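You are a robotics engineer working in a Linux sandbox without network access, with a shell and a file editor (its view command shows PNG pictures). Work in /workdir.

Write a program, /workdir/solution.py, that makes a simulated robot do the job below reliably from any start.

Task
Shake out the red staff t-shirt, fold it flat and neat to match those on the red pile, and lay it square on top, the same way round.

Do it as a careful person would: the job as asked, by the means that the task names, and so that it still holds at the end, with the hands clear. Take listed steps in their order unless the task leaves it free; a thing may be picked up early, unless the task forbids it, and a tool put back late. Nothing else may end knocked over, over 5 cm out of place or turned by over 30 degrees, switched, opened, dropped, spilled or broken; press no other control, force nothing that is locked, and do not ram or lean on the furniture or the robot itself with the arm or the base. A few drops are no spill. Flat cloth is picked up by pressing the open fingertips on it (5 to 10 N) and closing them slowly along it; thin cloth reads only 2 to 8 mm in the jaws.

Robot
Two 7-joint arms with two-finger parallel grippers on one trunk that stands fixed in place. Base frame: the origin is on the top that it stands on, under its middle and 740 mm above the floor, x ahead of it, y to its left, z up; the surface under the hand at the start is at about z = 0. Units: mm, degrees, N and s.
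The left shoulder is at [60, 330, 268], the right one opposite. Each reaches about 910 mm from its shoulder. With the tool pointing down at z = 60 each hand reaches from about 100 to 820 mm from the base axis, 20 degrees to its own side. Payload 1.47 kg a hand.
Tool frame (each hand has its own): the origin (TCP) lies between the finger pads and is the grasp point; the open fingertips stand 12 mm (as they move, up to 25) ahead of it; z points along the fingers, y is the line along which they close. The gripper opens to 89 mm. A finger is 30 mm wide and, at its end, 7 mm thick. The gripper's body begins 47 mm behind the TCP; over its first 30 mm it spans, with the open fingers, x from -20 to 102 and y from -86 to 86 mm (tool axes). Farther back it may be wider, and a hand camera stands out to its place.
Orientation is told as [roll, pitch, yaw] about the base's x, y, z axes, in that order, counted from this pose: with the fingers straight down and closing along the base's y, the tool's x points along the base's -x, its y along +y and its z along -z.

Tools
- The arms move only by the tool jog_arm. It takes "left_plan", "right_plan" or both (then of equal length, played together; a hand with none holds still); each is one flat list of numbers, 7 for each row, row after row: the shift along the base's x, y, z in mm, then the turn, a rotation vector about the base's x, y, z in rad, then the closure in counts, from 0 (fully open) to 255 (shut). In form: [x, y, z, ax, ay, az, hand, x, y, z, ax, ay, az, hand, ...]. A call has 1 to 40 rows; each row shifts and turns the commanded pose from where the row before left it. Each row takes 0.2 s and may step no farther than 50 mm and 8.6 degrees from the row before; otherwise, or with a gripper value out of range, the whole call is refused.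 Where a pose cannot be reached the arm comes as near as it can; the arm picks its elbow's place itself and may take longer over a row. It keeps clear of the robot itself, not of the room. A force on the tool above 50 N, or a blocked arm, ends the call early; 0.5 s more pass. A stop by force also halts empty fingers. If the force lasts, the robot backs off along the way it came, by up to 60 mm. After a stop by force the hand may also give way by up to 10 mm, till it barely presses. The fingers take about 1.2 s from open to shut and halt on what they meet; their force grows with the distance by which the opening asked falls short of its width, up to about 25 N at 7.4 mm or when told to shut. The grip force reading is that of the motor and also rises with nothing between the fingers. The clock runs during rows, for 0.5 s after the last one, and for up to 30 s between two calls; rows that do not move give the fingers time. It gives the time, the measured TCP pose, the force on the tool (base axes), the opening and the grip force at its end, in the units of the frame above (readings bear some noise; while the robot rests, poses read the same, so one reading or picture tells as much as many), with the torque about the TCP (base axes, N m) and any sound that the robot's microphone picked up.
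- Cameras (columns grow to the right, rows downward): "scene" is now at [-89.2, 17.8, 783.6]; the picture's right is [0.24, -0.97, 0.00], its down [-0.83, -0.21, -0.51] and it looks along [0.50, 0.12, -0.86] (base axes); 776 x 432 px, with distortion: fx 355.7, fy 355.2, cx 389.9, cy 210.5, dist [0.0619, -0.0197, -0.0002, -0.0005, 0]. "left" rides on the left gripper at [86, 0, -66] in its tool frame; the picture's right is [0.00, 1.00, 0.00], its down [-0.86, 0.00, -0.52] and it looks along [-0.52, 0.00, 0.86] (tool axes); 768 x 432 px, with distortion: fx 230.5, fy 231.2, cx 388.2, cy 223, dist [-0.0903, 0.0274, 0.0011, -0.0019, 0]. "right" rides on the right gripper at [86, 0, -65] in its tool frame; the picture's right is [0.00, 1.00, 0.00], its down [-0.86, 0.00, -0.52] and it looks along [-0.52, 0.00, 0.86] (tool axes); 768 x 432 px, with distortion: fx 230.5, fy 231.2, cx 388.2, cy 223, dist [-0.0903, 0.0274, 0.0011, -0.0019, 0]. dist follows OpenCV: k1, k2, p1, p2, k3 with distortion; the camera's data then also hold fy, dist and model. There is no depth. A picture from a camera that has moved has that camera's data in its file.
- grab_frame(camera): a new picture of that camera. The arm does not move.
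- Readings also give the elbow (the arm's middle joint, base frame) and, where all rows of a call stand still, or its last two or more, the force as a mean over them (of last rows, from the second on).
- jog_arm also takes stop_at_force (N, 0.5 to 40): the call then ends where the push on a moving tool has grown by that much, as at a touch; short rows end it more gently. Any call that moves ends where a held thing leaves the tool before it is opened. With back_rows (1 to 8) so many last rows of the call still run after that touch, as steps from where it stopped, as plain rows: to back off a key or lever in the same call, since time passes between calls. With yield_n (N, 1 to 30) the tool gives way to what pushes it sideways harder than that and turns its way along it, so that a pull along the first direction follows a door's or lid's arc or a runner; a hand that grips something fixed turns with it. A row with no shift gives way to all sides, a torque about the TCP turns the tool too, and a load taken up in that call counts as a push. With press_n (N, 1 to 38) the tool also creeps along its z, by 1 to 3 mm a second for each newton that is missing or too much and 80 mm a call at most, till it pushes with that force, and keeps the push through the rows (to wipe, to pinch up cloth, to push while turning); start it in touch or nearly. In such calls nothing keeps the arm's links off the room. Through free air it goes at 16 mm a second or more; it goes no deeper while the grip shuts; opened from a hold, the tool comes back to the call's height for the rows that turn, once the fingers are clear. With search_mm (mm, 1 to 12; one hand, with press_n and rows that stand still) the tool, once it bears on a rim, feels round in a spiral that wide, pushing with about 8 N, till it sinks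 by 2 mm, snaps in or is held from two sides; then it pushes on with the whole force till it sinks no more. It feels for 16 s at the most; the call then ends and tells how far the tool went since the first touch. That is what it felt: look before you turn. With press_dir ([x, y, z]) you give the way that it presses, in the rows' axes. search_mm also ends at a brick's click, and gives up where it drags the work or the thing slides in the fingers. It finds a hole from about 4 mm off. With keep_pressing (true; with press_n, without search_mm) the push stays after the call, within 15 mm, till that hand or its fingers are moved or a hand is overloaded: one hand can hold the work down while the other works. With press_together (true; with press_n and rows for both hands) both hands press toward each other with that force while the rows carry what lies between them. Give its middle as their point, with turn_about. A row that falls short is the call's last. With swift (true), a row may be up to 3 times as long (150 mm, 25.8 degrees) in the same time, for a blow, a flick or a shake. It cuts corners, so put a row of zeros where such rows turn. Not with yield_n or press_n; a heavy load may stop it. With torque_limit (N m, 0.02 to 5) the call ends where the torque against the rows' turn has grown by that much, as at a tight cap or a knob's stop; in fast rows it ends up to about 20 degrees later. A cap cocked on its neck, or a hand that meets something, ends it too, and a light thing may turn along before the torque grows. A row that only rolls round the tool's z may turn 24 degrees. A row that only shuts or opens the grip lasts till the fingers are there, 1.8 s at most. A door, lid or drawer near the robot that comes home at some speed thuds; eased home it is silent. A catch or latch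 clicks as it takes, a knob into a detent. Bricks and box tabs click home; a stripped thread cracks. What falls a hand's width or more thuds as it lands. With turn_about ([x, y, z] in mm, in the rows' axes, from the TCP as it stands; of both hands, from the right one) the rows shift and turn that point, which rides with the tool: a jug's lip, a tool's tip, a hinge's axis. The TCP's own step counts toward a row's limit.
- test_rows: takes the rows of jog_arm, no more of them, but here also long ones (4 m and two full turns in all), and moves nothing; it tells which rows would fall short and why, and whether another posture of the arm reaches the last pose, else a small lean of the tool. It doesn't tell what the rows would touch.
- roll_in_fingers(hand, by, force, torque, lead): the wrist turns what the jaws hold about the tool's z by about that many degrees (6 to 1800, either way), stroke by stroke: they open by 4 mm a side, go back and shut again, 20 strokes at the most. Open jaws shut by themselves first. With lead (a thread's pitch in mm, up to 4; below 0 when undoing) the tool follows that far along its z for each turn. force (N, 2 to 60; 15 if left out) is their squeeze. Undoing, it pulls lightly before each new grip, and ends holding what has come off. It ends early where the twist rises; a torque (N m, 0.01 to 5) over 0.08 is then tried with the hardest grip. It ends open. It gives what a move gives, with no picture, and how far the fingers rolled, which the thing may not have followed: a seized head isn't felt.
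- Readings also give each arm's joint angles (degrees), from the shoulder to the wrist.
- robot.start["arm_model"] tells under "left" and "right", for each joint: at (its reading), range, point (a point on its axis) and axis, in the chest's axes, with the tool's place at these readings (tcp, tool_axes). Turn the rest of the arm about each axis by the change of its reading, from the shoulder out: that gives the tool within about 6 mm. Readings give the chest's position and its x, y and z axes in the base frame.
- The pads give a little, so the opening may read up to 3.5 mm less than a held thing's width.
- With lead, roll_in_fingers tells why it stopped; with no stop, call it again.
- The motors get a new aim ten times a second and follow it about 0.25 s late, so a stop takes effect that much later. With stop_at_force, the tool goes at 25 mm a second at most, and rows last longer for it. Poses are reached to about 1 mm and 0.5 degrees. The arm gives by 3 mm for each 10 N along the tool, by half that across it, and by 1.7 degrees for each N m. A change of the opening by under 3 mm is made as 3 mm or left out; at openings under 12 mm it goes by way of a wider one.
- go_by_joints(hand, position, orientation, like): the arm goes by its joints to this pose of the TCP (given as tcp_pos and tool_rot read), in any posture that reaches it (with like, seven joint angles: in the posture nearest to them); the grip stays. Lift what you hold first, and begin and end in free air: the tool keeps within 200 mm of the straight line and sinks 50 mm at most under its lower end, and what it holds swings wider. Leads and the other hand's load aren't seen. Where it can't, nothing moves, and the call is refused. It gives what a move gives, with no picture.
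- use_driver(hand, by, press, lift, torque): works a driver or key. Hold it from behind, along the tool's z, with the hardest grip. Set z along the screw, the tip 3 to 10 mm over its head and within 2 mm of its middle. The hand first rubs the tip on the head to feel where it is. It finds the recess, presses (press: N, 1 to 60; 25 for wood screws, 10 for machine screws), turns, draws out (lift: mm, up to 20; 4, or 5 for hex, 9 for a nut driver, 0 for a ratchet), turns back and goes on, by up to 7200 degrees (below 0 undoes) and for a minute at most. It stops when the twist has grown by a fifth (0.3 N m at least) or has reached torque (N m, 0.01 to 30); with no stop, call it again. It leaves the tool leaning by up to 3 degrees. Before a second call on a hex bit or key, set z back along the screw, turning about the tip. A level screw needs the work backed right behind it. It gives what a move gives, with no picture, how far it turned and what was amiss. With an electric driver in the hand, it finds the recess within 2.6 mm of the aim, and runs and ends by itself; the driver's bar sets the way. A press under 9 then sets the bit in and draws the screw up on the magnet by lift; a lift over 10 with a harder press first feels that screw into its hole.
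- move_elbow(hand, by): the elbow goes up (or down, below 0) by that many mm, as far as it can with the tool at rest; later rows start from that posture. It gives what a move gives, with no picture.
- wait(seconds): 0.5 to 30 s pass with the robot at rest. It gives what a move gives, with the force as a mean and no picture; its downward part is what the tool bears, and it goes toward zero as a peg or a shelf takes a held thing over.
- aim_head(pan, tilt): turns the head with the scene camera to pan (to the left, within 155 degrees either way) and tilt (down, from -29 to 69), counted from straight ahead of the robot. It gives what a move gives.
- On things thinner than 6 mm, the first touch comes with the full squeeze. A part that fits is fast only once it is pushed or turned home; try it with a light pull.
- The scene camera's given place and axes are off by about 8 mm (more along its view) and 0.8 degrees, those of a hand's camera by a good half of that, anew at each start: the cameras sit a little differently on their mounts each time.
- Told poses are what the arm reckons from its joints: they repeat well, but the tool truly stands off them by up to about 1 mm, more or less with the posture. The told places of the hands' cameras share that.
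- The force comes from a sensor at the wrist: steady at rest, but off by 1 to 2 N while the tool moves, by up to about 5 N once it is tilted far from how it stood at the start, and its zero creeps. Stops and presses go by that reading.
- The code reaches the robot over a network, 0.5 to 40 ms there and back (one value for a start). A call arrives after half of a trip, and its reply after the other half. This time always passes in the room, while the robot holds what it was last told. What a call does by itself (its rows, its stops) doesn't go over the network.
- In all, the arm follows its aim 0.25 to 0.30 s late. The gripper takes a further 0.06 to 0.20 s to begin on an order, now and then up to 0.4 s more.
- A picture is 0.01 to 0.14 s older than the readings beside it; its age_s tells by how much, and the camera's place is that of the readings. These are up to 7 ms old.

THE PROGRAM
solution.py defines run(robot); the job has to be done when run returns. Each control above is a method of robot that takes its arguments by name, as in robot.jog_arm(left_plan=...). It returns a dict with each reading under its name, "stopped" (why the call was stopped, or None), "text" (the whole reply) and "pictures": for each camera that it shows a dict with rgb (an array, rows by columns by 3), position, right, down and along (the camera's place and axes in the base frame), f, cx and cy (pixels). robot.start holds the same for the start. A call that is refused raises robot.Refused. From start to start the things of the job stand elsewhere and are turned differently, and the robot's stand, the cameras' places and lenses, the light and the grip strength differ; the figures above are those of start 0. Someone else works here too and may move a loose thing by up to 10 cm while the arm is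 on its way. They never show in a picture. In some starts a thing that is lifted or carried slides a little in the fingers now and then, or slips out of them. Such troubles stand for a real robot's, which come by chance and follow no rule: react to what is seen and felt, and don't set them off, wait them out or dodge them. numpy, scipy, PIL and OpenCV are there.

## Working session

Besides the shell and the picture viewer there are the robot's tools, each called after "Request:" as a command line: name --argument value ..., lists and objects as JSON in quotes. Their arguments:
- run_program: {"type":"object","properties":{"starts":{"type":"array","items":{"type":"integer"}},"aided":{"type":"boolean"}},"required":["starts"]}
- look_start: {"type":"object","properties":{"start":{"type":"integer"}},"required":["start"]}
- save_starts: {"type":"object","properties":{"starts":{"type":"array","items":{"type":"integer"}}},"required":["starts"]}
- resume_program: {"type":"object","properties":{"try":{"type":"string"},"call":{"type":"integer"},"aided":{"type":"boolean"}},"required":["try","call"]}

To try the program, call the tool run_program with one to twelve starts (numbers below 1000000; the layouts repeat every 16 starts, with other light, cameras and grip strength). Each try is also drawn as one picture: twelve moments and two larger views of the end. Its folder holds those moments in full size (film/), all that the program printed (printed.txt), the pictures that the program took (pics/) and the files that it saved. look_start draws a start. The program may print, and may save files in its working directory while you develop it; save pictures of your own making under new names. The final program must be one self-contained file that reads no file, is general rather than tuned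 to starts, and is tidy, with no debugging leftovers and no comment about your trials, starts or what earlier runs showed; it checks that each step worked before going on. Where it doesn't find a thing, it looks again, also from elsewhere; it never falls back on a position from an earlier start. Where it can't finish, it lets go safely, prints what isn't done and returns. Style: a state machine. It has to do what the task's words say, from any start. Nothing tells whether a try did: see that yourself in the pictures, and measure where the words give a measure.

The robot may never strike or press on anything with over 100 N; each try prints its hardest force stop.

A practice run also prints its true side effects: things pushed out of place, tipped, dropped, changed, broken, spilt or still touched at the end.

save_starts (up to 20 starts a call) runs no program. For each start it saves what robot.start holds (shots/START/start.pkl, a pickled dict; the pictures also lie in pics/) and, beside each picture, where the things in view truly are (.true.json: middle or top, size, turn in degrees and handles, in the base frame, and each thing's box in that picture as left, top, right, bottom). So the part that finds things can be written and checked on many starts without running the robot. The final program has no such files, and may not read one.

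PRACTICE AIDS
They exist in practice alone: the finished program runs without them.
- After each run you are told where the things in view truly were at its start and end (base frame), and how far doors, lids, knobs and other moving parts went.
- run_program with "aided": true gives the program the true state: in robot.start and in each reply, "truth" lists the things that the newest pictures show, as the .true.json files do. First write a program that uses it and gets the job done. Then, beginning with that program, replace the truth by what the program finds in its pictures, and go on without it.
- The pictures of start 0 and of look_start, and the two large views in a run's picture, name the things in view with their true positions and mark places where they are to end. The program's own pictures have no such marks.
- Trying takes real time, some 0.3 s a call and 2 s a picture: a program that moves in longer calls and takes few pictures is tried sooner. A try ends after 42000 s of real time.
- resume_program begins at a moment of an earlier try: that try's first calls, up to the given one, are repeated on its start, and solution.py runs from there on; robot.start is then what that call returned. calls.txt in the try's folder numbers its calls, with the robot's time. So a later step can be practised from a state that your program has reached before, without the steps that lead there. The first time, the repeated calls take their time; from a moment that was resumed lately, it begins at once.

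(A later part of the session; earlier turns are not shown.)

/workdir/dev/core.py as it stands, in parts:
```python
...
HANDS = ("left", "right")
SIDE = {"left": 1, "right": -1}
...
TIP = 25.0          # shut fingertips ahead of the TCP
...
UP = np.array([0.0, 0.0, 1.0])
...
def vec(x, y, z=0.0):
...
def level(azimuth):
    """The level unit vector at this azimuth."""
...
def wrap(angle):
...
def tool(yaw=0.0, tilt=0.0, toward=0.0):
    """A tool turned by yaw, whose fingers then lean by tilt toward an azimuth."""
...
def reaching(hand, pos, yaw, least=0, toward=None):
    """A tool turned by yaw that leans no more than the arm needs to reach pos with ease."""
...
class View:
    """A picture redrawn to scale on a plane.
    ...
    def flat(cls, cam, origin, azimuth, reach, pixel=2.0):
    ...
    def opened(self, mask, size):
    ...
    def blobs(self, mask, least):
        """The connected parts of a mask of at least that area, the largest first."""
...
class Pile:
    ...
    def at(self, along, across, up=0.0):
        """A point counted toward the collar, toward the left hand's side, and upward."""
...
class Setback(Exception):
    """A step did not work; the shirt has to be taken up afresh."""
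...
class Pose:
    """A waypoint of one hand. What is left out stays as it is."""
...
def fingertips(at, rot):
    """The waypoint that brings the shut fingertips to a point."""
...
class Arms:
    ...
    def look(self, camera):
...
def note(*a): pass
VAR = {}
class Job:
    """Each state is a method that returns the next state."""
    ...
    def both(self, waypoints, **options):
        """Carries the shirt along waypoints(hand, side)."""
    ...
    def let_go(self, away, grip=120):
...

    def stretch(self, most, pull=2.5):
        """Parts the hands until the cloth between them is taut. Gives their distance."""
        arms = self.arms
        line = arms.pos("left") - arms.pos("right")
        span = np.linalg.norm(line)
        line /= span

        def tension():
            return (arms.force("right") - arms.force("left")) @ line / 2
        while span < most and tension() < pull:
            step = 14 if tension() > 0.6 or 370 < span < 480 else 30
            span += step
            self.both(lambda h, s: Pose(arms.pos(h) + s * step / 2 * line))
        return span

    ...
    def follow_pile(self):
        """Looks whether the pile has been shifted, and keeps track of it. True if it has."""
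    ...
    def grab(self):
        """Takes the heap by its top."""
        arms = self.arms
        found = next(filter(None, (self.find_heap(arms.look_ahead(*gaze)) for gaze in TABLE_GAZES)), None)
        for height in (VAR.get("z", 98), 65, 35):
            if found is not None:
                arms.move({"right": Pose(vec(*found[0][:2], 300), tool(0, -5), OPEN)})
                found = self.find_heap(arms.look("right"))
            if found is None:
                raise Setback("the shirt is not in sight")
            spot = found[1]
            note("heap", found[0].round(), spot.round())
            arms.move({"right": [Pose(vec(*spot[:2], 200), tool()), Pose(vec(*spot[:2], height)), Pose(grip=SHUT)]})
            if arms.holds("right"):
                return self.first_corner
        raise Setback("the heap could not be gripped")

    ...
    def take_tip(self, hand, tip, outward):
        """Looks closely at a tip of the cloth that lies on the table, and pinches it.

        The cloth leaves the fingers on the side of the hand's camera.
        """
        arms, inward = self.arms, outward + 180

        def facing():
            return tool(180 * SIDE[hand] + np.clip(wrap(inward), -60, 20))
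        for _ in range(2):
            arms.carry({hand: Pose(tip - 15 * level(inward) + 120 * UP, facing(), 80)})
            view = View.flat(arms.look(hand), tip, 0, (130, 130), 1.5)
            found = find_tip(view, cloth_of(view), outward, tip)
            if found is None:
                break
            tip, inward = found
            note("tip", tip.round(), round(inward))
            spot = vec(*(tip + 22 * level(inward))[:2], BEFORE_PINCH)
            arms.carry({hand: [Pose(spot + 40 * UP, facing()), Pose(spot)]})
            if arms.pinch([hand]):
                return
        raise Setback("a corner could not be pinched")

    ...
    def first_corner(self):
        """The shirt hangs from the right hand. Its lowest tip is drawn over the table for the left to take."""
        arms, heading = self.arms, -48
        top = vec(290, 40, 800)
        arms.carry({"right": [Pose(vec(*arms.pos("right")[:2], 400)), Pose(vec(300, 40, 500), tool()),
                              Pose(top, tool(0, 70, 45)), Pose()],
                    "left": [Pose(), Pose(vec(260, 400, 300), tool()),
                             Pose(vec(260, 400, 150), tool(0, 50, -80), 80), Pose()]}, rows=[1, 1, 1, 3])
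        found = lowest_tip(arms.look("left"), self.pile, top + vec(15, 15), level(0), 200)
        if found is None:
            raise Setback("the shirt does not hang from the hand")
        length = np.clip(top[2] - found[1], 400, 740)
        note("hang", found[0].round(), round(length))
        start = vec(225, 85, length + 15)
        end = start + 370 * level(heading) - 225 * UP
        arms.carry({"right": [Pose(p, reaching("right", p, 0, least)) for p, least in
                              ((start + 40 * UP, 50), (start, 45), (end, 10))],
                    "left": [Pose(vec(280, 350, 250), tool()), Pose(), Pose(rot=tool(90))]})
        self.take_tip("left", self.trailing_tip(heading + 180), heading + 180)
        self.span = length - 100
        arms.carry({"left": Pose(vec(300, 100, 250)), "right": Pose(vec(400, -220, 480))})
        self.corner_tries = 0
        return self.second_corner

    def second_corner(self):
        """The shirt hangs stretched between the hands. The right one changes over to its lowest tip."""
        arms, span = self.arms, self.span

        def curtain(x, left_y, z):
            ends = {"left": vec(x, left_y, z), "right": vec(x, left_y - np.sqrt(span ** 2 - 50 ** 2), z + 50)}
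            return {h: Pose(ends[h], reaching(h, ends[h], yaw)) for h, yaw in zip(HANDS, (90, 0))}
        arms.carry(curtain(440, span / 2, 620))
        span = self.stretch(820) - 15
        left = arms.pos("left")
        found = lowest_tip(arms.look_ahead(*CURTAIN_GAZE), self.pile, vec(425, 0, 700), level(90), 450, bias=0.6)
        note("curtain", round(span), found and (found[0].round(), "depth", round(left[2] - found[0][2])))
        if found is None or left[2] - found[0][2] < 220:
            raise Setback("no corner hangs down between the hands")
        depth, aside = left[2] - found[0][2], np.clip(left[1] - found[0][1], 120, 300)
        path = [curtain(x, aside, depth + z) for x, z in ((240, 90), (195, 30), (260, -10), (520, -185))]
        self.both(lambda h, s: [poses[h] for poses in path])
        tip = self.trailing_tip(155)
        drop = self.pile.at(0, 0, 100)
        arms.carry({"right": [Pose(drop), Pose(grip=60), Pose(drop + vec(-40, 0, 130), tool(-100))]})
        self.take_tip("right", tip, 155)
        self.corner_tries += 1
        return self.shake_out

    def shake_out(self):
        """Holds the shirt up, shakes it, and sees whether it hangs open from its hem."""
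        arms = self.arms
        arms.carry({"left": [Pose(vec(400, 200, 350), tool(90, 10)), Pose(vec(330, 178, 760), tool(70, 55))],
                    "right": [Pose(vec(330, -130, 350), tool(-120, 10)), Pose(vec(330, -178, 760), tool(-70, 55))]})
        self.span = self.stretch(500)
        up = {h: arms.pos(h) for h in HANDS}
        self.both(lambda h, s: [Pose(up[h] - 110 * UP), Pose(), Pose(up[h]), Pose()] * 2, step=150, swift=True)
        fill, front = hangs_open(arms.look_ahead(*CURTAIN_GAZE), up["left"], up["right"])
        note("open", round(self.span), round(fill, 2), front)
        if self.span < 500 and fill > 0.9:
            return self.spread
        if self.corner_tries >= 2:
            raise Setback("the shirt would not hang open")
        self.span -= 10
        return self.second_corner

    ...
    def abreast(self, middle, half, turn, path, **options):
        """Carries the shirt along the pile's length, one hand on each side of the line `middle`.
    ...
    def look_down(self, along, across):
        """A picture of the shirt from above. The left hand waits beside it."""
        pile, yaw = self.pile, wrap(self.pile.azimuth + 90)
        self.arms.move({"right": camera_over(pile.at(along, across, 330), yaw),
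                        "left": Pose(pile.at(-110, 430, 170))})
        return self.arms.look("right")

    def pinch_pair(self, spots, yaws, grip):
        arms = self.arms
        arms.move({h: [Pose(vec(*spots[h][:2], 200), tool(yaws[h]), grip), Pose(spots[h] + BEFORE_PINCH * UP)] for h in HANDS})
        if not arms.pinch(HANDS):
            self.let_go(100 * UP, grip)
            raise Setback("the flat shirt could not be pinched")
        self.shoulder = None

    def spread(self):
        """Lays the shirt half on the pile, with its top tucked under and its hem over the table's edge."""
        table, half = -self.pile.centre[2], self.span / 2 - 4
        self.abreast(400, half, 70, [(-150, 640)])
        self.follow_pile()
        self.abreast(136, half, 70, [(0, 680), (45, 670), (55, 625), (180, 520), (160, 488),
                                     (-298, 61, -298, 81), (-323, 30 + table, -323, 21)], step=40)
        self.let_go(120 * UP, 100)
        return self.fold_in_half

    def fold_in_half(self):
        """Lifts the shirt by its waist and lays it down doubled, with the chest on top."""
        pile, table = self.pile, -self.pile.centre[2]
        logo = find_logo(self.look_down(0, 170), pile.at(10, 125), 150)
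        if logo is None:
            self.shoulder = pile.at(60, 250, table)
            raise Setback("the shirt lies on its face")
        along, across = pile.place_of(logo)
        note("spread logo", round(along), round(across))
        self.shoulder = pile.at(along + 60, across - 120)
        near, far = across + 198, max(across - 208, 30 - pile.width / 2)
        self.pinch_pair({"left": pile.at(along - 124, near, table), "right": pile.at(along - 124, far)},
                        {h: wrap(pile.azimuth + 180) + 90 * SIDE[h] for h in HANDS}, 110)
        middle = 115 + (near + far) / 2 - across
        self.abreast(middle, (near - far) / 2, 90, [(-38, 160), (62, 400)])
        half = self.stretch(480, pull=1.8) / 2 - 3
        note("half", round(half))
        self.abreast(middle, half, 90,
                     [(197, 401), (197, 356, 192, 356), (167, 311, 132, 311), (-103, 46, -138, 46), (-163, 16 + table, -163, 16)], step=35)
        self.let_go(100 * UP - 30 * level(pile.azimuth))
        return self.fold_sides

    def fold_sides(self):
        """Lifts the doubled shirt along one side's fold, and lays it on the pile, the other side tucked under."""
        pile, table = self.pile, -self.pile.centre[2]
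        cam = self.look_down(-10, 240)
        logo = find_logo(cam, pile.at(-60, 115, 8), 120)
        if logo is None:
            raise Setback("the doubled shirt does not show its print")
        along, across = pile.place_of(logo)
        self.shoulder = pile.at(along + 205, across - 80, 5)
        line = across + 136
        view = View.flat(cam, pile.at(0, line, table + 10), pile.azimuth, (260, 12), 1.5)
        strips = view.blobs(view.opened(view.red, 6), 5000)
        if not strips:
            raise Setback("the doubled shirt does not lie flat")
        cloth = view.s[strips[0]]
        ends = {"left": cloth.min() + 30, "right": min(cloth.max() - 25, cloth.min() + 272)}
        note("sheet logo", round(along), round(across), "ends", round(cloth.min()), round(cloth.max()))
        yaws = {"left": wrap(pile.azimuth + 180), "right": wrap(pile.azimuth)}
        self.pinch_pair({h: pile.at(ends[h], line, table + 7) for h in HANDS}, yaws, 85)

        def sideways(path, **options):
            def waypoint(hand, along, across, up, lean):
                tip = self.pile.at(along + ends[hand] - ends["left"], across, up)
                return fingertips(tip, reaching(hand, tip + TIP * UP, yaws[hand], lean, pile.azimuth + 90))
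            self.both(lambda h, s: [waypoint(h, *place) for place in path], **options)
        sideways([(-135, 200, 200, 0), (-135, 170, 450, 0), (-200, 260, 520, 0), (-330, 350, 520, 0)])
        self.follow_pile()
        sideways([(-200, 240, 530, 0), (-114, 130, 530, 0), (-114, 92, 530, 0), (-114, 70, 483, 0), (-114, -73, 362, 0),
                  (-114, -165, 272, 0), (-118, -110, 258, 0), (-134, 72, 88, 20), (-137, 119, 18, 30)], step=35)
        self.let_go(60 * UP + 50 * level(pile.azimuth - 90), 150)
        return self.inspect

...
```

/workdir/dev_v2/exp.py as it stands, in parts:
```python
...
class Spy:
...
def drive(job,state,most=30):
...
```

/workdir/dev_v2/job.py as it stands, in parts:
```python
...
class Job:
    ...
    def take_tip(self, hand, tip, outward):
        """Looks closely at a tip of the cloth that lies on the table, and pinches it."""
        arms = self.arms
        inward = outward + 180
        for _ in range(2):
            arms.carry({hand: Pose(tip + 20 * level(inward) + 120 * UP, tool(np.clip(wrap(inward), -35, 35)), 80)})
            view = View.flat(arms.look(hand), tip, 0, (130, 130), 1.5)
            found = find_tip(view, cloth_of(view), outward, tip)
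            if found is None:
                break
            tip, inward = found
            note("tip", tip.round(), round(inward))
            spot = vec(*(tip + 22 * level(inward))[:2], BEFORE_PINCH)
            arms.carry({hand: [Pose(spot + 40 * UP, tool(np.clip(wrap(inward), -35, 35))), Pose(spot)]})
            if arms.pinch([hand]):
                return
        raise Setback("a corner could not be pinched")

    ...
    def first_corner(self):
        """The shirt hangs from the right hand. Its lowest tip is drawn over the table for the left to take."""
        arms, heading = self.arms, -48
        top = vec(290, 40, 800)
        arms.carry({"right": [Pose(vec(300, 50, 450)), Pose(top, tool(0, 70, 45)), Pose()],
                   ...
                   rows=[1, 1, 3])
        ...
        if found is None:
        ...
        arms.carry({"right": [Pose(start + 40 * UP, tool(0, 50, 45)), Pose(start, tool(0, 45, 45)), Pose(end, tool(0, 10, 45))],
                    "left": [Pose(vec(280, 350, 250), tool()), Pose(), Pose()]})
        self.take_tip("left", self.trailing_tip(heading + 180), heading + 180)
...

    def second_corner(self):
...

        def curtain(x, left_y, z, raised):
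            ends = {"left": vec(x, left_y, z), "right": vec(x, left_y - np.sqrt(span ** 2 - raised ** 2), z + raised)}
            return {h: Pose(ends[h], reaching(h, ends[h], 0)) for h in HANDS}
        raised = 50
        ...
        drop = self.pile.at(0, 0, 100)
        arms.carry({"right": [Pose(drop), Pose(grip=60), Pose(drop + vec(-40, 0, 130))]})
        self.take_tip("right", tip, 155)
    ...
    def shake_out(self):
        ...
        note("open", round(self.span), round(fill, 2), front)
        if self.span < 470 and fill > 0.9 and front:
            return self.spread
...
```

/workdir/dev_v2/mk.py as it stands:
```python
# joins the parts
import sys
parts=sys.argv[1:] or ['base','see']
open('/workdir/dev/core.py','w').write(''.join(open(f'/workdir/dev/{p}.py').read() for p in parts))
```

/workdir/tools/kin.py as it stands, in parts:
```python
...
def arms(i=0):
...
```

View /workdir/viz/a.png

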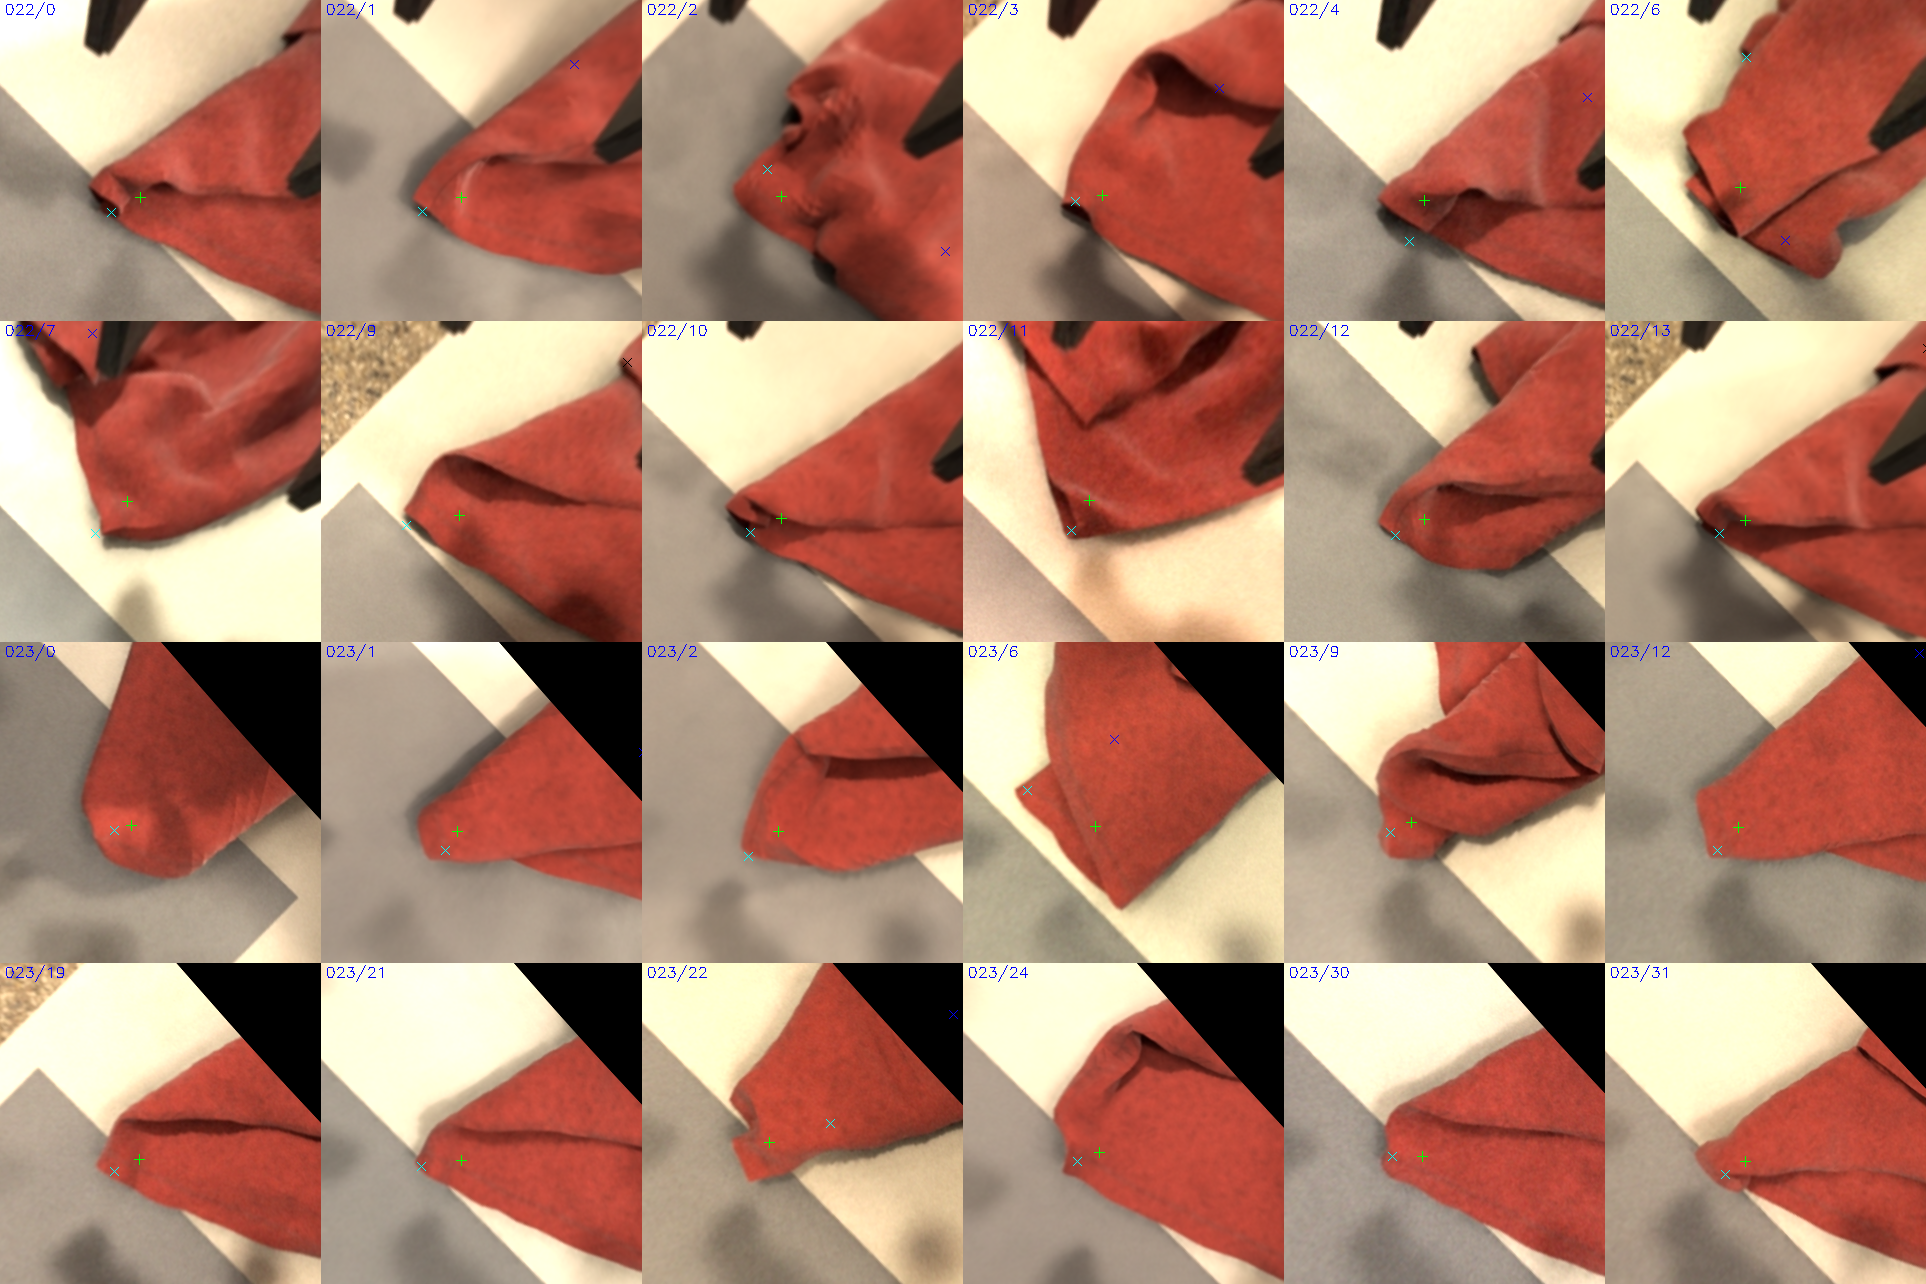

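```bash
cd /workdir && python tools/sheet.py viz/b.png 3 raw 0.8 60,0,776,432 023 2,9,21 fold_sides:scene:0 spread:scene:0; grep -h -A8 '^sheet logo' runs/023_start2/log.txt | cut -c1-170 | tail -5;  sed -n '/^sheet logo/,/== inspect/p' runs/023_start2/log.txt | tail -4 | cut -c1-200; grep -h '^packet\|^pile' runs/023_start{2,9,19,21,24,31}/log.txt | sed 's/np.float64//g; s/array//g; s/\([0-9]\.[0-9]\)[0-9]*/\1/g; s/  */ /g' | cut -c1-150
```

```text
(692, 1719, 3)
jog t=150.2 L[509, 231, 574][-26, 0, 46] F[-0.4, -0.5, 0.0] w6.8 R[333, 64, 559][78, 0, -134] F[2.0, 0.1, -2.0] w6.5 
  pic scene own [[322, 47, 175], [353, 46, 501], [398, 110, 369], [429, 51, 99]] neck [319, -3, 450] top 573.0 corners [[497, 262, 500], [302, -17, 375], [333, -18, 534],
follow None
jog t=158.5 L[542, -67, 76][-30, 0, 46] F[0.1, -1.9, 3.7] w6.5 R[374, -244, 75][30, 0, -134] F[0.5, -0.7, 1.2] w6.0 
jog t=161.3 L[504, -31, 132][-29, 0, 46] F[-0.5, -0.2, 0.5] w36.4 R[338, -209, 134][30, 0, -134] F[0.9, 0.1, -0.7] w36.0 
follow None
jog t=158.5 L[542, -67, 76][-30, 0, 46] F[0.1, -1.9, 3.7] w6.5 R[374, -244, 75][30, 0, -134] F[0.5, -0.7, 1.2] w6.0 
jog t=161.3 L[504, -31, 132][-29, 0, 46] F[-0.5, -0.2, 0.5] w36.4 R[338, -209, 134][30, 0, -134] F[0.9, 0.1, -0.7] w36.0 
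== inspect
pile Pile(centre=([ 542.6, -258.0, 36.7 ]), azimuth=(226.0), length=(349.7), width=(277.3), logo=([ 591.3, -208.0, 36.7 ])) error [ 0.0 0.2 0. 0.9 -0.
packet Pile(centre=([ 544.4, -257.6, 52.7 ]), azimuth=226.5, length=358.4, width=289.8, logo=([ 595.6, -217.1 , 52.7 ]))
packet Pile(centre=([ 542.3, -255.7 , 52.7 ]), azimuth=225.6, length=352.2, width=292.7, logo=([ 584.3, -218.3, 52.7 ]))
pile Pile(centre=([ 470.0, -259.9, 37. ]), azimuth=(226.1), length=(352.4), width=(279.4), logo=([ 520.1, -208.9, 37. ])) error [ 0.1 0.1 0.0 2.3 -2.5
packet Pile(centre=([ 464.5, -267.0, 53. ]), azimuth=226.3, length=365.6, width=297.5, logo=([ 519.2, -220.5, 53. ]))
packet Pile(centre=([ 467.1 , -261.9, 53. ]), azimuth=225.0, length=362.7, width=295.9, logo=([ 510.4, -220.7, 53. ]))
pile Pile(centre=([ 472.1, -260.3, 36.1 ]), azimuth=(226.2), length=(345.8), width=(274.9), logo=([ 521.2, -209.8, 36.1 ])) error [-0.1 0.0 -0.0 -2.3 
packet Pile(centre=([ 473.3, -260.9, 52.1 ]), azimuth=222.8, length=367.5, width=291.8, logo=([ 517.1, -221.8, 52.1 ]))
packet Pile(centre=([ 462.7, -265.7, 52.1 ]), azimuth=222.7, length=370.9, width=293.5, logo=([ 509.1, -220.3, 52.1 ]))
pile Pile(centre=([ 542.8 , -190.4, 36.7 ]), azimuth=(226.2), length=(352.5), width=(278.9), logo=([ 592.7, -138.7, 36.7 ])) error [-0.0 0.0 -0. -1.4 
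packet Pile(centre=([ 539.1, -194.4, 52.7 ]), azimuth=226.3, length=374.1, width=303.4, logo=([ 592.9 , -153.1, 52.7 ]))
packet Pile(centre=([ 537.0, -190.3, 52.7 ]), azimuth=225.8, length=365.9, width=307.2, logo=([ 584.5, -152.4, 52.7 ]))
pile Pile(centre=([ 542.2, -186.7, 36.6 ]), azimuth=(226.3), length=(347.4), width=(275.1), logo=([ 591.2, -136.7, 36.6 ])) error [-0.1 0.0 0.0 2.3 0.
packet Pile(centre=([ 534.6, -193.8, 52.6 ]), azimuth=225.0, length=358.5, width=291.6, logo=([ 578.0, -163.1, 52.6 ]))
packet Pile(centre=([ 537.2, -190.0, 52.6 ]), azimuth=224.0, length=362.9, width=291.5, logo=([ 570.0, -162.3, 52.6 ]))
pile Pile(centre=([ 544.0, -191.4, 36.7 ]), azimuth=(226.7), length=(351.1), width=(277.9), logo=([ 592.7, -139.0, 36.7 ])) error [-0.1 -0.0 0.0 -2.9 
packet Pile(centre=([ 537.0, -202.1, 52.7 ]), azimuth=231.6, length=374.9, width=298.3, logo=([ 594.1, -157.7 , 52.7 ]))
packet Pile(centre=([ 540.8, -197.6 , 52.7 ]), azimuth=228.4, length=374.6, width=299.0, logo=([ 586.7, -160.8, 52.7 ]))
```

View /workdir/viz/b.png

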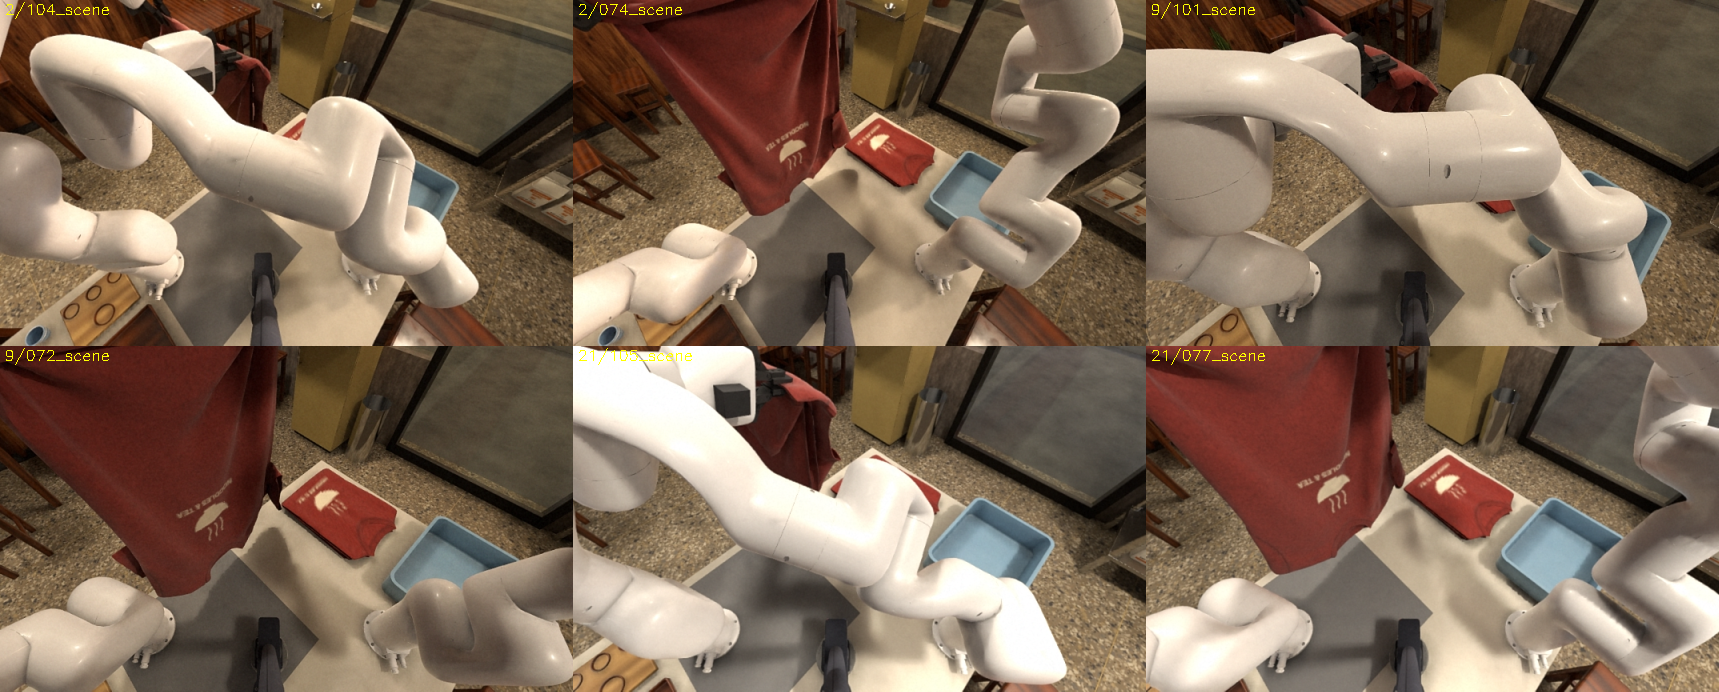

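```bash
cd /workdir && python - <<'E'
s=open('dev/job.py').read()
def rep(a,b):
    global s
    assert s.count(a)==1,(s.count(a),a)
    s=s.replace(a,b)
rep('''    def stretch(self, most, pull=2.5):''','''    def stretch(self, most, pull, step):''')
rep('''            step = 14 if tension() > 0.6 or 370 < span < 480 else 30
''','')
rep('''        """Looks closely at a tip of the cloth that lies on the table, and pinches it.

        The cloth leaves the fingers on the side of the hand's camera.
        """''','''        """Looks closely at a tip of the cloth that lies on the table, and pinches it."""''')
rep('tool(180 * SIDE[hand] + np.clip(wrap(inward), -60, 20))','tool(np.clip(wrap(inward), -35, 35))')
rep('Pose(tip - 15 * level(inward) + 120 * UP, facing(), 80)','Pose(tip + 20 * level(inward) + 120 * UP, facing(), VAR.get("open" + hand, 80))')
rep('''Pose(vec(300, 40, 500), tool()),
                              Pose(top, tool(0, 70, 45)), Pose()],''','''Pose(vec(300, 40, 500), tool(turn)),
                              Pose(top, tool(turn, 70, 45)), Pose()],''')
rep('arms, heading = self.arms, -48','arms, heading, turn = self.arms, -48, VAR.get("turn", 0)')
rep('''[Pose(p, reaching("right", p, 0, least)) for p, least in
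                              ((start + 40 * UP, 50), (start, 45), (end, 10))],''','''[Pose(p, reaching("right", p, turn, least, 45)) for p, least in
                              ((start + 40 * UP, 50), (start, 45), (end, 10))],''')
rep('Pose(), Pose(rot=tool(90))]})','Pose(), Pose()]})')
rep('"right": Pose(vec(400, -220, 480))})','"right": Pose(vec(400, -220, 480), tool())})')
rep('''return {h: Pose(ends[h], reaching(h, ends[h], yaw)) for h, yaw in zip(HANDS, (90, 0))}''','''return {h: Pose(ends[h], reaching(h, ends[h], 0)) for h in HANDS}''')
rep('span = self.stretch(820) - 15','span = self.stretch(820, pull=1.4, step=20) - 10')
rep('Pose(drop + vec(-40, 0, 130), tool(-100))','Pose(drop + vec(-40, 0, 130))')
rep('''tool(90, 10)), Pose(vec(330, 178, 760)''','''tool(40, 10)), Pose(vec(330, 165, 760)''')
rep('''tool(-120, 10)), Pose(vec(330, -178, 760)''','''tool(-40, 10)), Pose(vec(330, -165, 760)''')
rep('self.span = self.stretch(500)','self.span = self.stretch(470, pull=2.5, step=13)')
rep('if self.span < 500 and','if self.span < 470 and')
rep('self.abreast(400, half, 70, [(-150, 640)])','self.abreast(440, half, 70, [(-190, 640)])')
rep('''        near, far = across + 198, max(across - 208, 30 - pile.width / 2)
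        self.pinch_pair({"left": pile.at(along - 124, near, table), "right": pile.at(along - 124, far)},''','''        waist = along - 131
        edge = self.cloth_on_line(self.arms.look("left"), pile.at(waist, 330, table + 4), pile.azimuth - 90, 110)
        near, far = min(across + 198, 330 + edge[1] - 28), max(across - 203, 30 - pile.width / 2)
        note("edge", round(330 + edge[1] - across))
        self.pinch_pair({"left": pile.at(waist, near, table), "right": pile.at(waist, far)},''')
rep('''        half = self.stretch(480, pull=1.8) / 2 - 3''','''        half = self.stretch(470, pull=0.8, step=10) / 2''')
rep('''"left": Pose(pile.at(-110, 430, 170))})''','''"left": Pose(pile.at(-90, 420, 200), tool(wrap(pile.azimuth - 90)))})''')
rep('''    def pinch_pair(''','''    def cloth_on_line(self, cam, middle, azimuth, reach):
        """Where the cloth begins and ends on a level line, counted from its middle."""
        view = View.flat(cam, middle, azimuth, (reach, 12), 1.5)
        strips = view.blobs(view.opened(view.red, 6), 400)
        if not strips:
            raise Setback("the shirt does not lie where it was laid")
        return view.s[strips[0]].min(), view.s[strips[0]].max()

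    def pinch_pair(''')
rep(s[s.index('        line = across + 136'):s.index('        yaws = {"left": wrap(pile.azimuth + 180)')],'''        line = across + 130
        fold, shoulder = self.cloth_on_line(cam, pile.at(0, line, table + 10), pile.azimuth, 260)
        ends = {"left": fold + 30, "right": min(shoulder - 25, fold + 276)}
        note("sheet logo", round(along), round(across), "ends", round(fold), round(shoulder))
''')
rep(s[s.index('        def sideways(path'):s.index('        self.let_go(60 * UP + 50')],'''        def sideways(path, toward=None, **options):
            def waypoint(hand, along, across, up, lean):
                tip = self.pile.at(along + ends[hand] - ends["left"], across, up)
                return fingertips(tip, reaching(hand, tip + TIP * UP, yaws[hand], lean, toward))
            self.both(lambda h, s: [waypoint(h, *place) for place in path], **options)
        sideways([(-135, 200, 200, 0), (-135, 170, 450, 0), (-200, 260, 500, 0), (-330, 350, 500, 10)])
        self.arms.look("right")
        self.follow_pile()
        sideways([(-200, 240, 522, 0), (-120, 140, 522, 0)])
        sideways([(-120, 100, 522, 0), (-120, 78, 475, 0), (-120, -65, 354, 0), (-120, -157, 264, 0),
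                  (-124, -102, 250, 0), (-138, 72, 88, 20), (-141, 119, 18, 30)], pile.azimuth + 90, step=35)
''')
rep('VAR.get("z", 98)','98')
open('dev/job.py','w').write(s)
E
python dev/mk.py base see arms job
cat > solution.py <<'E'
import sys,os,re
sys.path[:0]=['/workdir/dev','/workdir/tools']
import core
from x import *
core.note=log
def run(robot):
    n=int(re.search(r'start(\d+)',os.getcwd()).group(1))
    core.VAR['turn']=[-40,-80,-120,45][n//16%4]
    core.VAR['openright']=[80,140][n%2]
    log('var',core.VAR)
    j=Job(Spy(robot)); drive(j,j.survey,12)
E
python -c "
import sys; sys.path[:0]=['dev']
import core; print('ok')"; python -m pyflakes dev/core.py 2>/dev/null | head
```

```text
ok
```

Request:
run_program --starts '[0,1,6,16,17,22,32,33,38,48,49,54]' --aided true

```text
start 0: the program ran to its end; ended at 180 s after 100 calls; force stops 0; side effects: none; picture: runs/024_start0/film.png
truly, at the start (base frame, mm): red staff t-shirt middle [350.0, 86.0, 46.0], its own corners (two of the hem, then the upper outer ends) [[355.0, -21.0, 2.0], [357.0, 16.0, 1.0], [428.0, 18.0, 30.0], [416.0, 12.0, 4.0]], the middle of its top edge [344.0, 148.0, 80.0], 12% lying open; folded staff t-shirt middle [538.0, -194.0, 29.0], turned 136.0 degrees; folded staff t-shirt middle [537.0, -201.0, 9.0], turned 134.0 degrees
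truly, at the end (base frame, mm): red staff t-shirt middle [564.0, -171.0, 54.0], its own corners (two of the hem, then the upper outer ends) [[514.0, -225.0, 49.0], [481.0, -251.0, 46.0], [526.0, -256.0, 54.0], [518.0, -173.0, 43.0]], the middle of its top edge [425.0, -292.0, 41.0], 29% lying open; laundry basket middle [286.0, -463.0, 45.0], turned 135.0 degrees

start 1: the program ran to its end; ended at 108 s after 56 calls; force stops 0; side effects: none; picture: runs/024_start1/film.png
truly, at the start (base frame, mm): red staff t-shirt middle [433.0, 37.0, 46.0], its own corners (two of the hem, then the upper outer ends) [[473.0, -62.0, 2.0], [463.0, -27.0, 1.0], [530.0, -2.0, 30.0], [519.0, -12.0, 4.0]], the middle of its top edge [406.0, 94.0, 79.0], 12% lying open; folded staff t-shirt middle [574.0, -229.0, 29.0], turned 136.0 degrees; folded staff t-shirt middle [573.0, -236.0, 9.0], turned 134.0 degrees; laundry basket middle [322.0, -499.0, 45.0], turned 135.0 degrees
truly, at the end (base frame, mm): red staff t-shirt middle [496.0, -86.0, 10.0], its own corners (two of the hem, then the upper outer ends) [[761.0, -64.0, -129.0], [516.0, 163.0, -172.0], [260.0, -27.0, 1.0], [537.0, -361.0, 40.0]], the middle of its top edge [454.0, -190.0, 43.0], 48% lying open; folded staff t-shirt middle [574.0, -229.0, 29.0], turned 136.0 degrees; folded staff t-shirt middle [573.0, -236.0, 9.0], turned 134.0 degrees
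END in fold_in_half Setback('the shirt lies on its face')

start 6: the program ran to its end; ended at 60 s after 36 calls; force stops 0; side effects: staff shirt is still touched; picture: runs/024_start6/film.png
truly, at the start (base frame, mm): red staff t-shirt middle [303.0, 53.0, 47.0], its own corners (two of the hem, then the upper outer ends) [[366.0, -34.0, 2.0], [347.0, -2.0, 1.0], [406.0, 39.0, 30.0], [399.0, 26.0, 4.0]], the middle of its top edge [264.0, 101.0, 81.0], 12% lying open; folded staff t-shirt middle [538.0, -194.0, 29.0], turned 136.0 degrees; folded staff t-shirt middle [537.0, -201.0, 9.0], turned 134.0 degrees
truly, at the end (base frame, mm): red staff t-shirt middle [474.0, -74.0, 565.0], its own corners (two of the hem, then the upper outer ends) [[448.0, 259.0, 519.0], [485.0, 141.0, 366.0], [530.0, -203.0, 434.0], [522.0, -256.0, 443.0]], the middle of its top edge [458.0, -198.0, 632.0], 15% lying open
END in second_corner Setback('no corner hangs down between the hands')

start 16: the program ran to its end; ended at 167 s after 93 calls; force stops 0; side effects: none; picture: runs/024_start16/film.png
truly, at the start (base frame, mm): red staff t-shirt middle [350.0, 86.0, 46.0], its own corners (two of the hem, then the upper outer ends) [[355.0, -21.0, 2.0], [357.0, 16.0, 1.0], [428.0, 18.0, 30.0], [416.0, 12.0, 4.0]], the middle of its top edge [344.0, 148.0, 80.0], 12% lying open; folded staff t-shirt middle [538.0, -194.0, 29.0], turned 136.0 degrees; folded staff t-shirt middle [537.0, -201.0, 9.0], turned 134.0 degrees; laundry basket middle [286.0, -463.0, 45.0], turned 135.0 degrees
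truly, at the end (base frame, mm): red staff t-shirt middle [544.0, -185.0, 52.0], its own corners (two of the hem, then the upper outer ends) [[484.0, -294.0, 44.0], [445.0, -199.0, 61.0], [510.0, -254.0, 61.0], [462.0, -194.0, 40.0]], the middle of its top edge [404.0, -301.0, 41.0], 29% lying open; laundry basket middle [286.0, -463.0, 45.0], turned 135.0 degrees

start 17: the program ran to its end; ended at 112 s after 63 calls; force stops 0; side effects: none; picture: runs/024_start17/film.png
truly, at the start (base frame, mm): red staff t-shirt middle [433.0, 37.0, 46.0], its own corners (two of the hem, then the upper outer ends) [[473.0, -62.0, 2.0], [463.0, -27.0, 1.0], [530.0, -2.0, 30.0], [519.0, -12.0, 4.0]], the middle of its top edge [406.0, 94.0, 79.0], 12% lying open; folded staff t-shirt middle [574.0, -229.0, 29.0], turned 136.0 degrees; folded staff t-shirt middle [573.0, -236.0, 9.0], turned 134.0 degrees
truly, at the end (base frame, mm): red staff t-shirt middle [523.0, -119.0, 18.0], its own corners (two of the hem, then the upper outer ends) [[517.0, 154.0, -150.0], [812.0, -77.0, -129.0], [489.0, -365.0, 51.0], [274.0, -69.0, 1.0]], the middle of its top edge [491.0, -228.0, 45.0], 45% lying open; folded staff t-shirt middle [574.0, -229.0, 29.0], turned 136.0 degrees; folded staff t-shirt middle [573.0, -236.0, 9.0], turned 134.0 degrees
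END in fold_in_half Setback('the shirt lies on its face')

start 22: the program ran to its end; ended at 180 s after 97 calls; force stops 0; side effects: none; picture: runs/024_start22/film.png
truly, at the start (base frame, mm): red staff t-shirt middle [303.0, 53.0, 47.0], its own corners (two of the hem, then the upper outer ends) [[366.0, -34.0, 2.0], [347.0, -2.0, 1.0], [406.0, 39.0, 30.0], [399.0, 26.0, 4.0]], the middle of its top edge [264.0, 101.0, 81.0], 12% lying open; folded staff t-shirt middle [538.0, -194.0, 29.0], turned 136.0 degrees; folded staff t-shirt middle [537.0, -201.0, 9.0], turned 134.0 degrees
truly, at the end (base frame, mm): red staff t-shirt middle [549.0, -172.0, 52.0], its own corners (two of the hem, then the upper outer ends) [[480.0, -289.0, 41.0], [419.0, -197.0, 55.0], [513.0, -251.0, 47.0], [476.0, -146.0, 40.0]], the middle of its top edge [436.0, -319.0, 41.0], 28% lying open; laundry basket middle [286.0, -463.0, 45.0], turned 135.0 degrees

start 32: the program ran to its end; ended at 179 s after 96 calls; force stops 0; side effects: none; picture: runs/024_start32/film.png
truly, at the start (base frame, mm): red staff t-shirt middle [350.0, 86.0, 46.0], its own corners (two of the hem, then the upper outer ends) [[355.0, -21.0, 2.0], [357.0, 16.0, 1.0], [428.0, 18.0, 30.0], [416.0, 12.0, 4.0]], the middle of its top edge [344.0, 148.0, 80.0], 12% lying open; folded staff t-shirt middle [538.0, -194.0, 29.0], turned 136.0 degrees; folded staff t-shirt middle [537.0, -201.0, 9.0], turned 134.0 degrees
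truly, at the end (base frame, mm): red staff t-shirt middle [546.0, -179.0, 53.0], its own corners (two of the hem, then the upper outer ends) [[486.0, -295.0, 52.0], [436.0, -230.0, 53.0], [525.0, -263.0, 52.0], [480.0, -181.0, 40.0]], the middle of its top edge [414.0, -290.0, 41.0], 28% lying open; laundry basket middle [286.0, -463.0, 45.0], turned 135.0 degrees

start 33: the program ran to its end; ended at 114 s after 61 calls; force stops 0; side effects: none; picture: runs/024_start33/film.png
truly, at the start (base frame, mm): red staff t-shirt middle [433.0, 37.0, 46.0], its own corners (two of the hem, then the upper outer ends) [[473.0, -62.0, 2.0], [463.0, -27.0, 1.0], [530.0, -2.0, 30.0], [519.0, -12.0, 4.0]], the middle of its top edge [406.0, 93.0, 79.0], 12% lying open; folded staff t-shirt middle [574.0, -229.0, 29.0], turned 136.0 degrees; folded staff t-shirt middle [573.0, -236.0, 9.0], turned 134.0 degrees; laundry basket middle [322.0, -499.0, 45.0], turned 135.0 degrees
truly, at the end (base frame, mm): red staff t-shirt middle [514.0, -89.0, 11.0], its own corners (two of the hem, then the upper outer ends) [[519.0, 166.0, -184.0], [744.0, -27.0, -137.0], [532.0, -365.0, 50.0], [241.0, -61.0, 6.0]], the middle of its top edge [430.0, -169.0, 25.0], 44% lying open; folded staff t-shirt middle [574.0, -229.0, 29.0], turned 136.0 degrees; folded staff t-shirt middle [573.0, -236.0, 9.0], turned 134.0 degrees
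END in fold_in_half Setback('the shirt lies on its face')

start 38: the program ran to its end; ended at 179 s after 89 calls; force stops 0; side effects: none; picture: runs/024_start38/film.png
truly, at the start (base frame, mm): red staff t-shirt middle [303.0, 53.0, 47.0], its own corners (two of the hem, then the upper outer ends) [[366.0, -34.0, 2.0], [347.0, -2.0, 1.0], [406.0, 39.0, 30.0], [399.0, 26.0, 4.0]], the middle of its top edge [264.0, 101.0, 81.0], 12% lying open; folded staff t-shirt middle [538.0, -194.0, 29.0], turned 136.0 degrees; folded staff t-shirt middle [537.0, -201.0, 9.0], turned 134.0 degrees
truly, at the end (base frame, mm): red staff t-shirt middle [550.0, -166.0, 54.0], its own corners (two of the hem, then the upper outer ends) [[482.0, -195.0, 59.0], [420.0, -200.0, 44.0], [427.0, -158.0, 65.0], [460.0, -201.0, 40.0]], the middle of its top edge [411.0, -311.0, 41.0], 30% lying open; laundry basket middle [286.0, -463.0, 45.0], turned 135.0 degrees

start 48: the program ran to its end; ended at 175 s after 94 calls; force stops 0; side effects: none; picture: runs/024_start48/film.png
truly, at the start (base frame, mm): red staff t-shirt middle [350.0, 86.0, 46.0], its own corners (two of the hem, then the upper outer ends) [[355.0, -21.0, 2.0], [357.0, 16.0, 1.0], [428.0, 18.0, 30.0], [416.0, 12.0, 4.0]], the middle of its top edge [344.0, 148.0, 80.0], 12% lying open; folded staff t-shirt middle [538.0, -194.0, 29.0], turned 136.0 degrees; folded staff t-shirt middle [537.0, -201.0, 9.0], turned 134.0 degrees
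truly, at the end (base frame, mm): red staff t-shirt middle [542.0, -188.0, 52.0], its own corners (two of the hem, then the upper outer ends) [[484.0, -257.0, 53.0], [437.0, -237.0, 44.0], [512.0, -274.0, 52.0], [461.0, -192.0, 40.0]], the middle of its top edge [419.0, -337.0, 38.0], 29% lying open; laundry basket middle [286.0, -463.0, 45.0], turned 135.0 degrees

start 49: the program ran to its end; ended at 124 s after 62 calls; force stops 0; side effects: none; picture: runs/024_start49/film.png
truly, at the start (base frame, mm): red staff t-shirt middle [433.0, 37.0, 46.0], its own corners (two of the hem, then the upper outer ends) [[473.0, -62.0, 2.0], [463.0, -27.0, 1.0], [530.0, -2.0, 30.0], [519.0, -12.0, 4.0]], the middle of its top edge [406.0, 93.0, 79.0], 12% lying open; folded staff t-shirt middle [574.0, -229.0, 29.0], turned 136.0 degrees; folded staff t-shirt middle [573.0, -236.0, 9.0], turned 134.0 degrees; laundry basket middle [322.0, -499.0, 45.0], turned 135.0 degrees
truly, at the end (base frame, mm): red staff t-shirt middle [516.0, -112.0, 17.0], its own corners (two of the hem, then the upper outer ends) [[819.0, -110.0, -125.0], [511.0, 155.0, -149.0], [283.0, -53.0, 8.0], [496.0, -372.0, 44.0]], the middle of its top edge [493.0, -172.0, 41.0], 44% lying open; folded staff t-shirt middle [574.0, -229.0, 29.0], turned 136.0 degrees; folded staff t-shirt middle [573.0, -236.0, 9.0], turned 134.0 degrees
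END in fold_in_half Setback('the flat shirt could not be pinched')

start 54: the program ran to its end; ended at 120 s after 63 calls; force stops 0; side effects: staff shirt is still touched; picture: runs/024_start54/film.png
truly, at the start (base frame, mm): red staff t-shirt middle [303.0, 53.0, 47.0], its own corners (two of the hem, then the upper outer ends) [[366.0, -34.0, 2.0], [347.0, -2.0, 1.0], [406.0, 39.0, 30.0], [399.0, 26.0, 4.0]], the middle of its top edge [264.0, 101.0, 81.0], 12% lying open; folded staff t-shirt middle [538.0, -194.0, 29.0], turned 136.0 degrees; folded staff t-shirt middle [537.0, -201.0, 9.0], turned 134.0 degrees
truly, at the end (base frame, mm): red staff t-shirt middle [442.0, -72.0, 71.0], its own corners (two of the hem, then the upper outer ends) [[664.0, 72.0, -66.0], [309.0, 125.0, 3.0], [228.0, 24.0, 12.0], [434.0, -301.0, 40.0]], the middle of its top edge [449.0, -163.0, 41.0], 41% lying open; folded staff t-shirt middle [538.0, -194.0, 29.0], turned 136.0 degrees; folded staff t-shirt middle [537.0, -201.0, 9.0], turned 134.0 degrees
END in fold_in_half Setback('the shirt slipped out of the fingers')
```

```bash
cd /workdir; cat > tools/sm.sh <<'E'
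#!/bin/bash
# summary of a run's notes
for d in $(ls -d runs/$1_start* | sort -t t -k3 -n); do echo "${d#*start}: $(grep -E "^(${2:-var|open|spread logo|edge|half|sheet logo|curtain|hang|   !!|setback})" $d/log.txt | sed 's/np.float64//g; s/array//g; s/  */ /g; s/(([^)]*), .depth., /d/; s/hang \[[^]]*\]/hang/' | cut -c1-110| tr '\n' ';')"; done
E
chmod +x tools/sm.sh; tools/sm.sh 024; python dev/t4.py first_corner:left:1 024; python tools/sheet.py viz/b.png 4 raw 0.8 120,0,660,432 024 all shake_out:scene:0
```

```text
0: var {'turn': -40, 'openright': 80};hang 548;curtain 578 d343);open 395 1.0 True;spread logo 52 75;edge 247;half 223;sheet logo -52 137 ends -176 148;
1: var {'turn': -40, 'openright': 140};hang 650;curtain 560 d362);open 330 1.0 True;
6: var {'turn': -40, 'openright': 80};hang 542;curtain 452 d193);
16: var {'turn': -80, 'openright': 80};hang 542;curtain 532 d314);open 356 1.0 True;spread logo 38 113;edge 226;half 225;sheet logo -53 117 ends -180 151;
17: var {'turn': -80, 'openright': 140};hang 506;curtain 456 d293);open 356 1.0 False;
22: var {'turn': -80, 'openright': 80};hang 587;curtain 577 d315);open 408 0.96 True;spread logo 47 108;edge 216;half 220;sheet logo -62 111 ends -178 146;
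32: var {'turn': -120, 'openright': 80};hang 551;curtain 541 d325);open 369 1.0 True;spread logo 43 87;edge 254;half 231;sheet logo -47 144 ends -176 164;
33: var {'turn': -120, 'openright': 140};hang 506;curtain 456 d249);open 330 1.0 False;
38: var {'turn': -120, 'openright': 80};hang 548;curtain 518 d331);open 330 0.99 True;spread logo 20 152;edge 170;half 192;sheet logo -57 122 ends -182 160;
48: var {'turn': 45, 'openright': 80};hang 569;curtain 539 d310);open 356 1.0 True;spread logo 20 116;edge 206;half 220;sheet logo -41 112 ends -182 168;
49: var {'turn': 45, 'openright': 140};hang 623;curtain 553 d328);open 330 1.0 True;spread logo 42 128;edge 173;
54: var {'turn': 45, 'openright': 80};hang 602;curtain 512 d369);open 356 1.0 True;spread logo 36 125;edge 215;
(642, 1926, 3)
(1038, 1728, 3)
```

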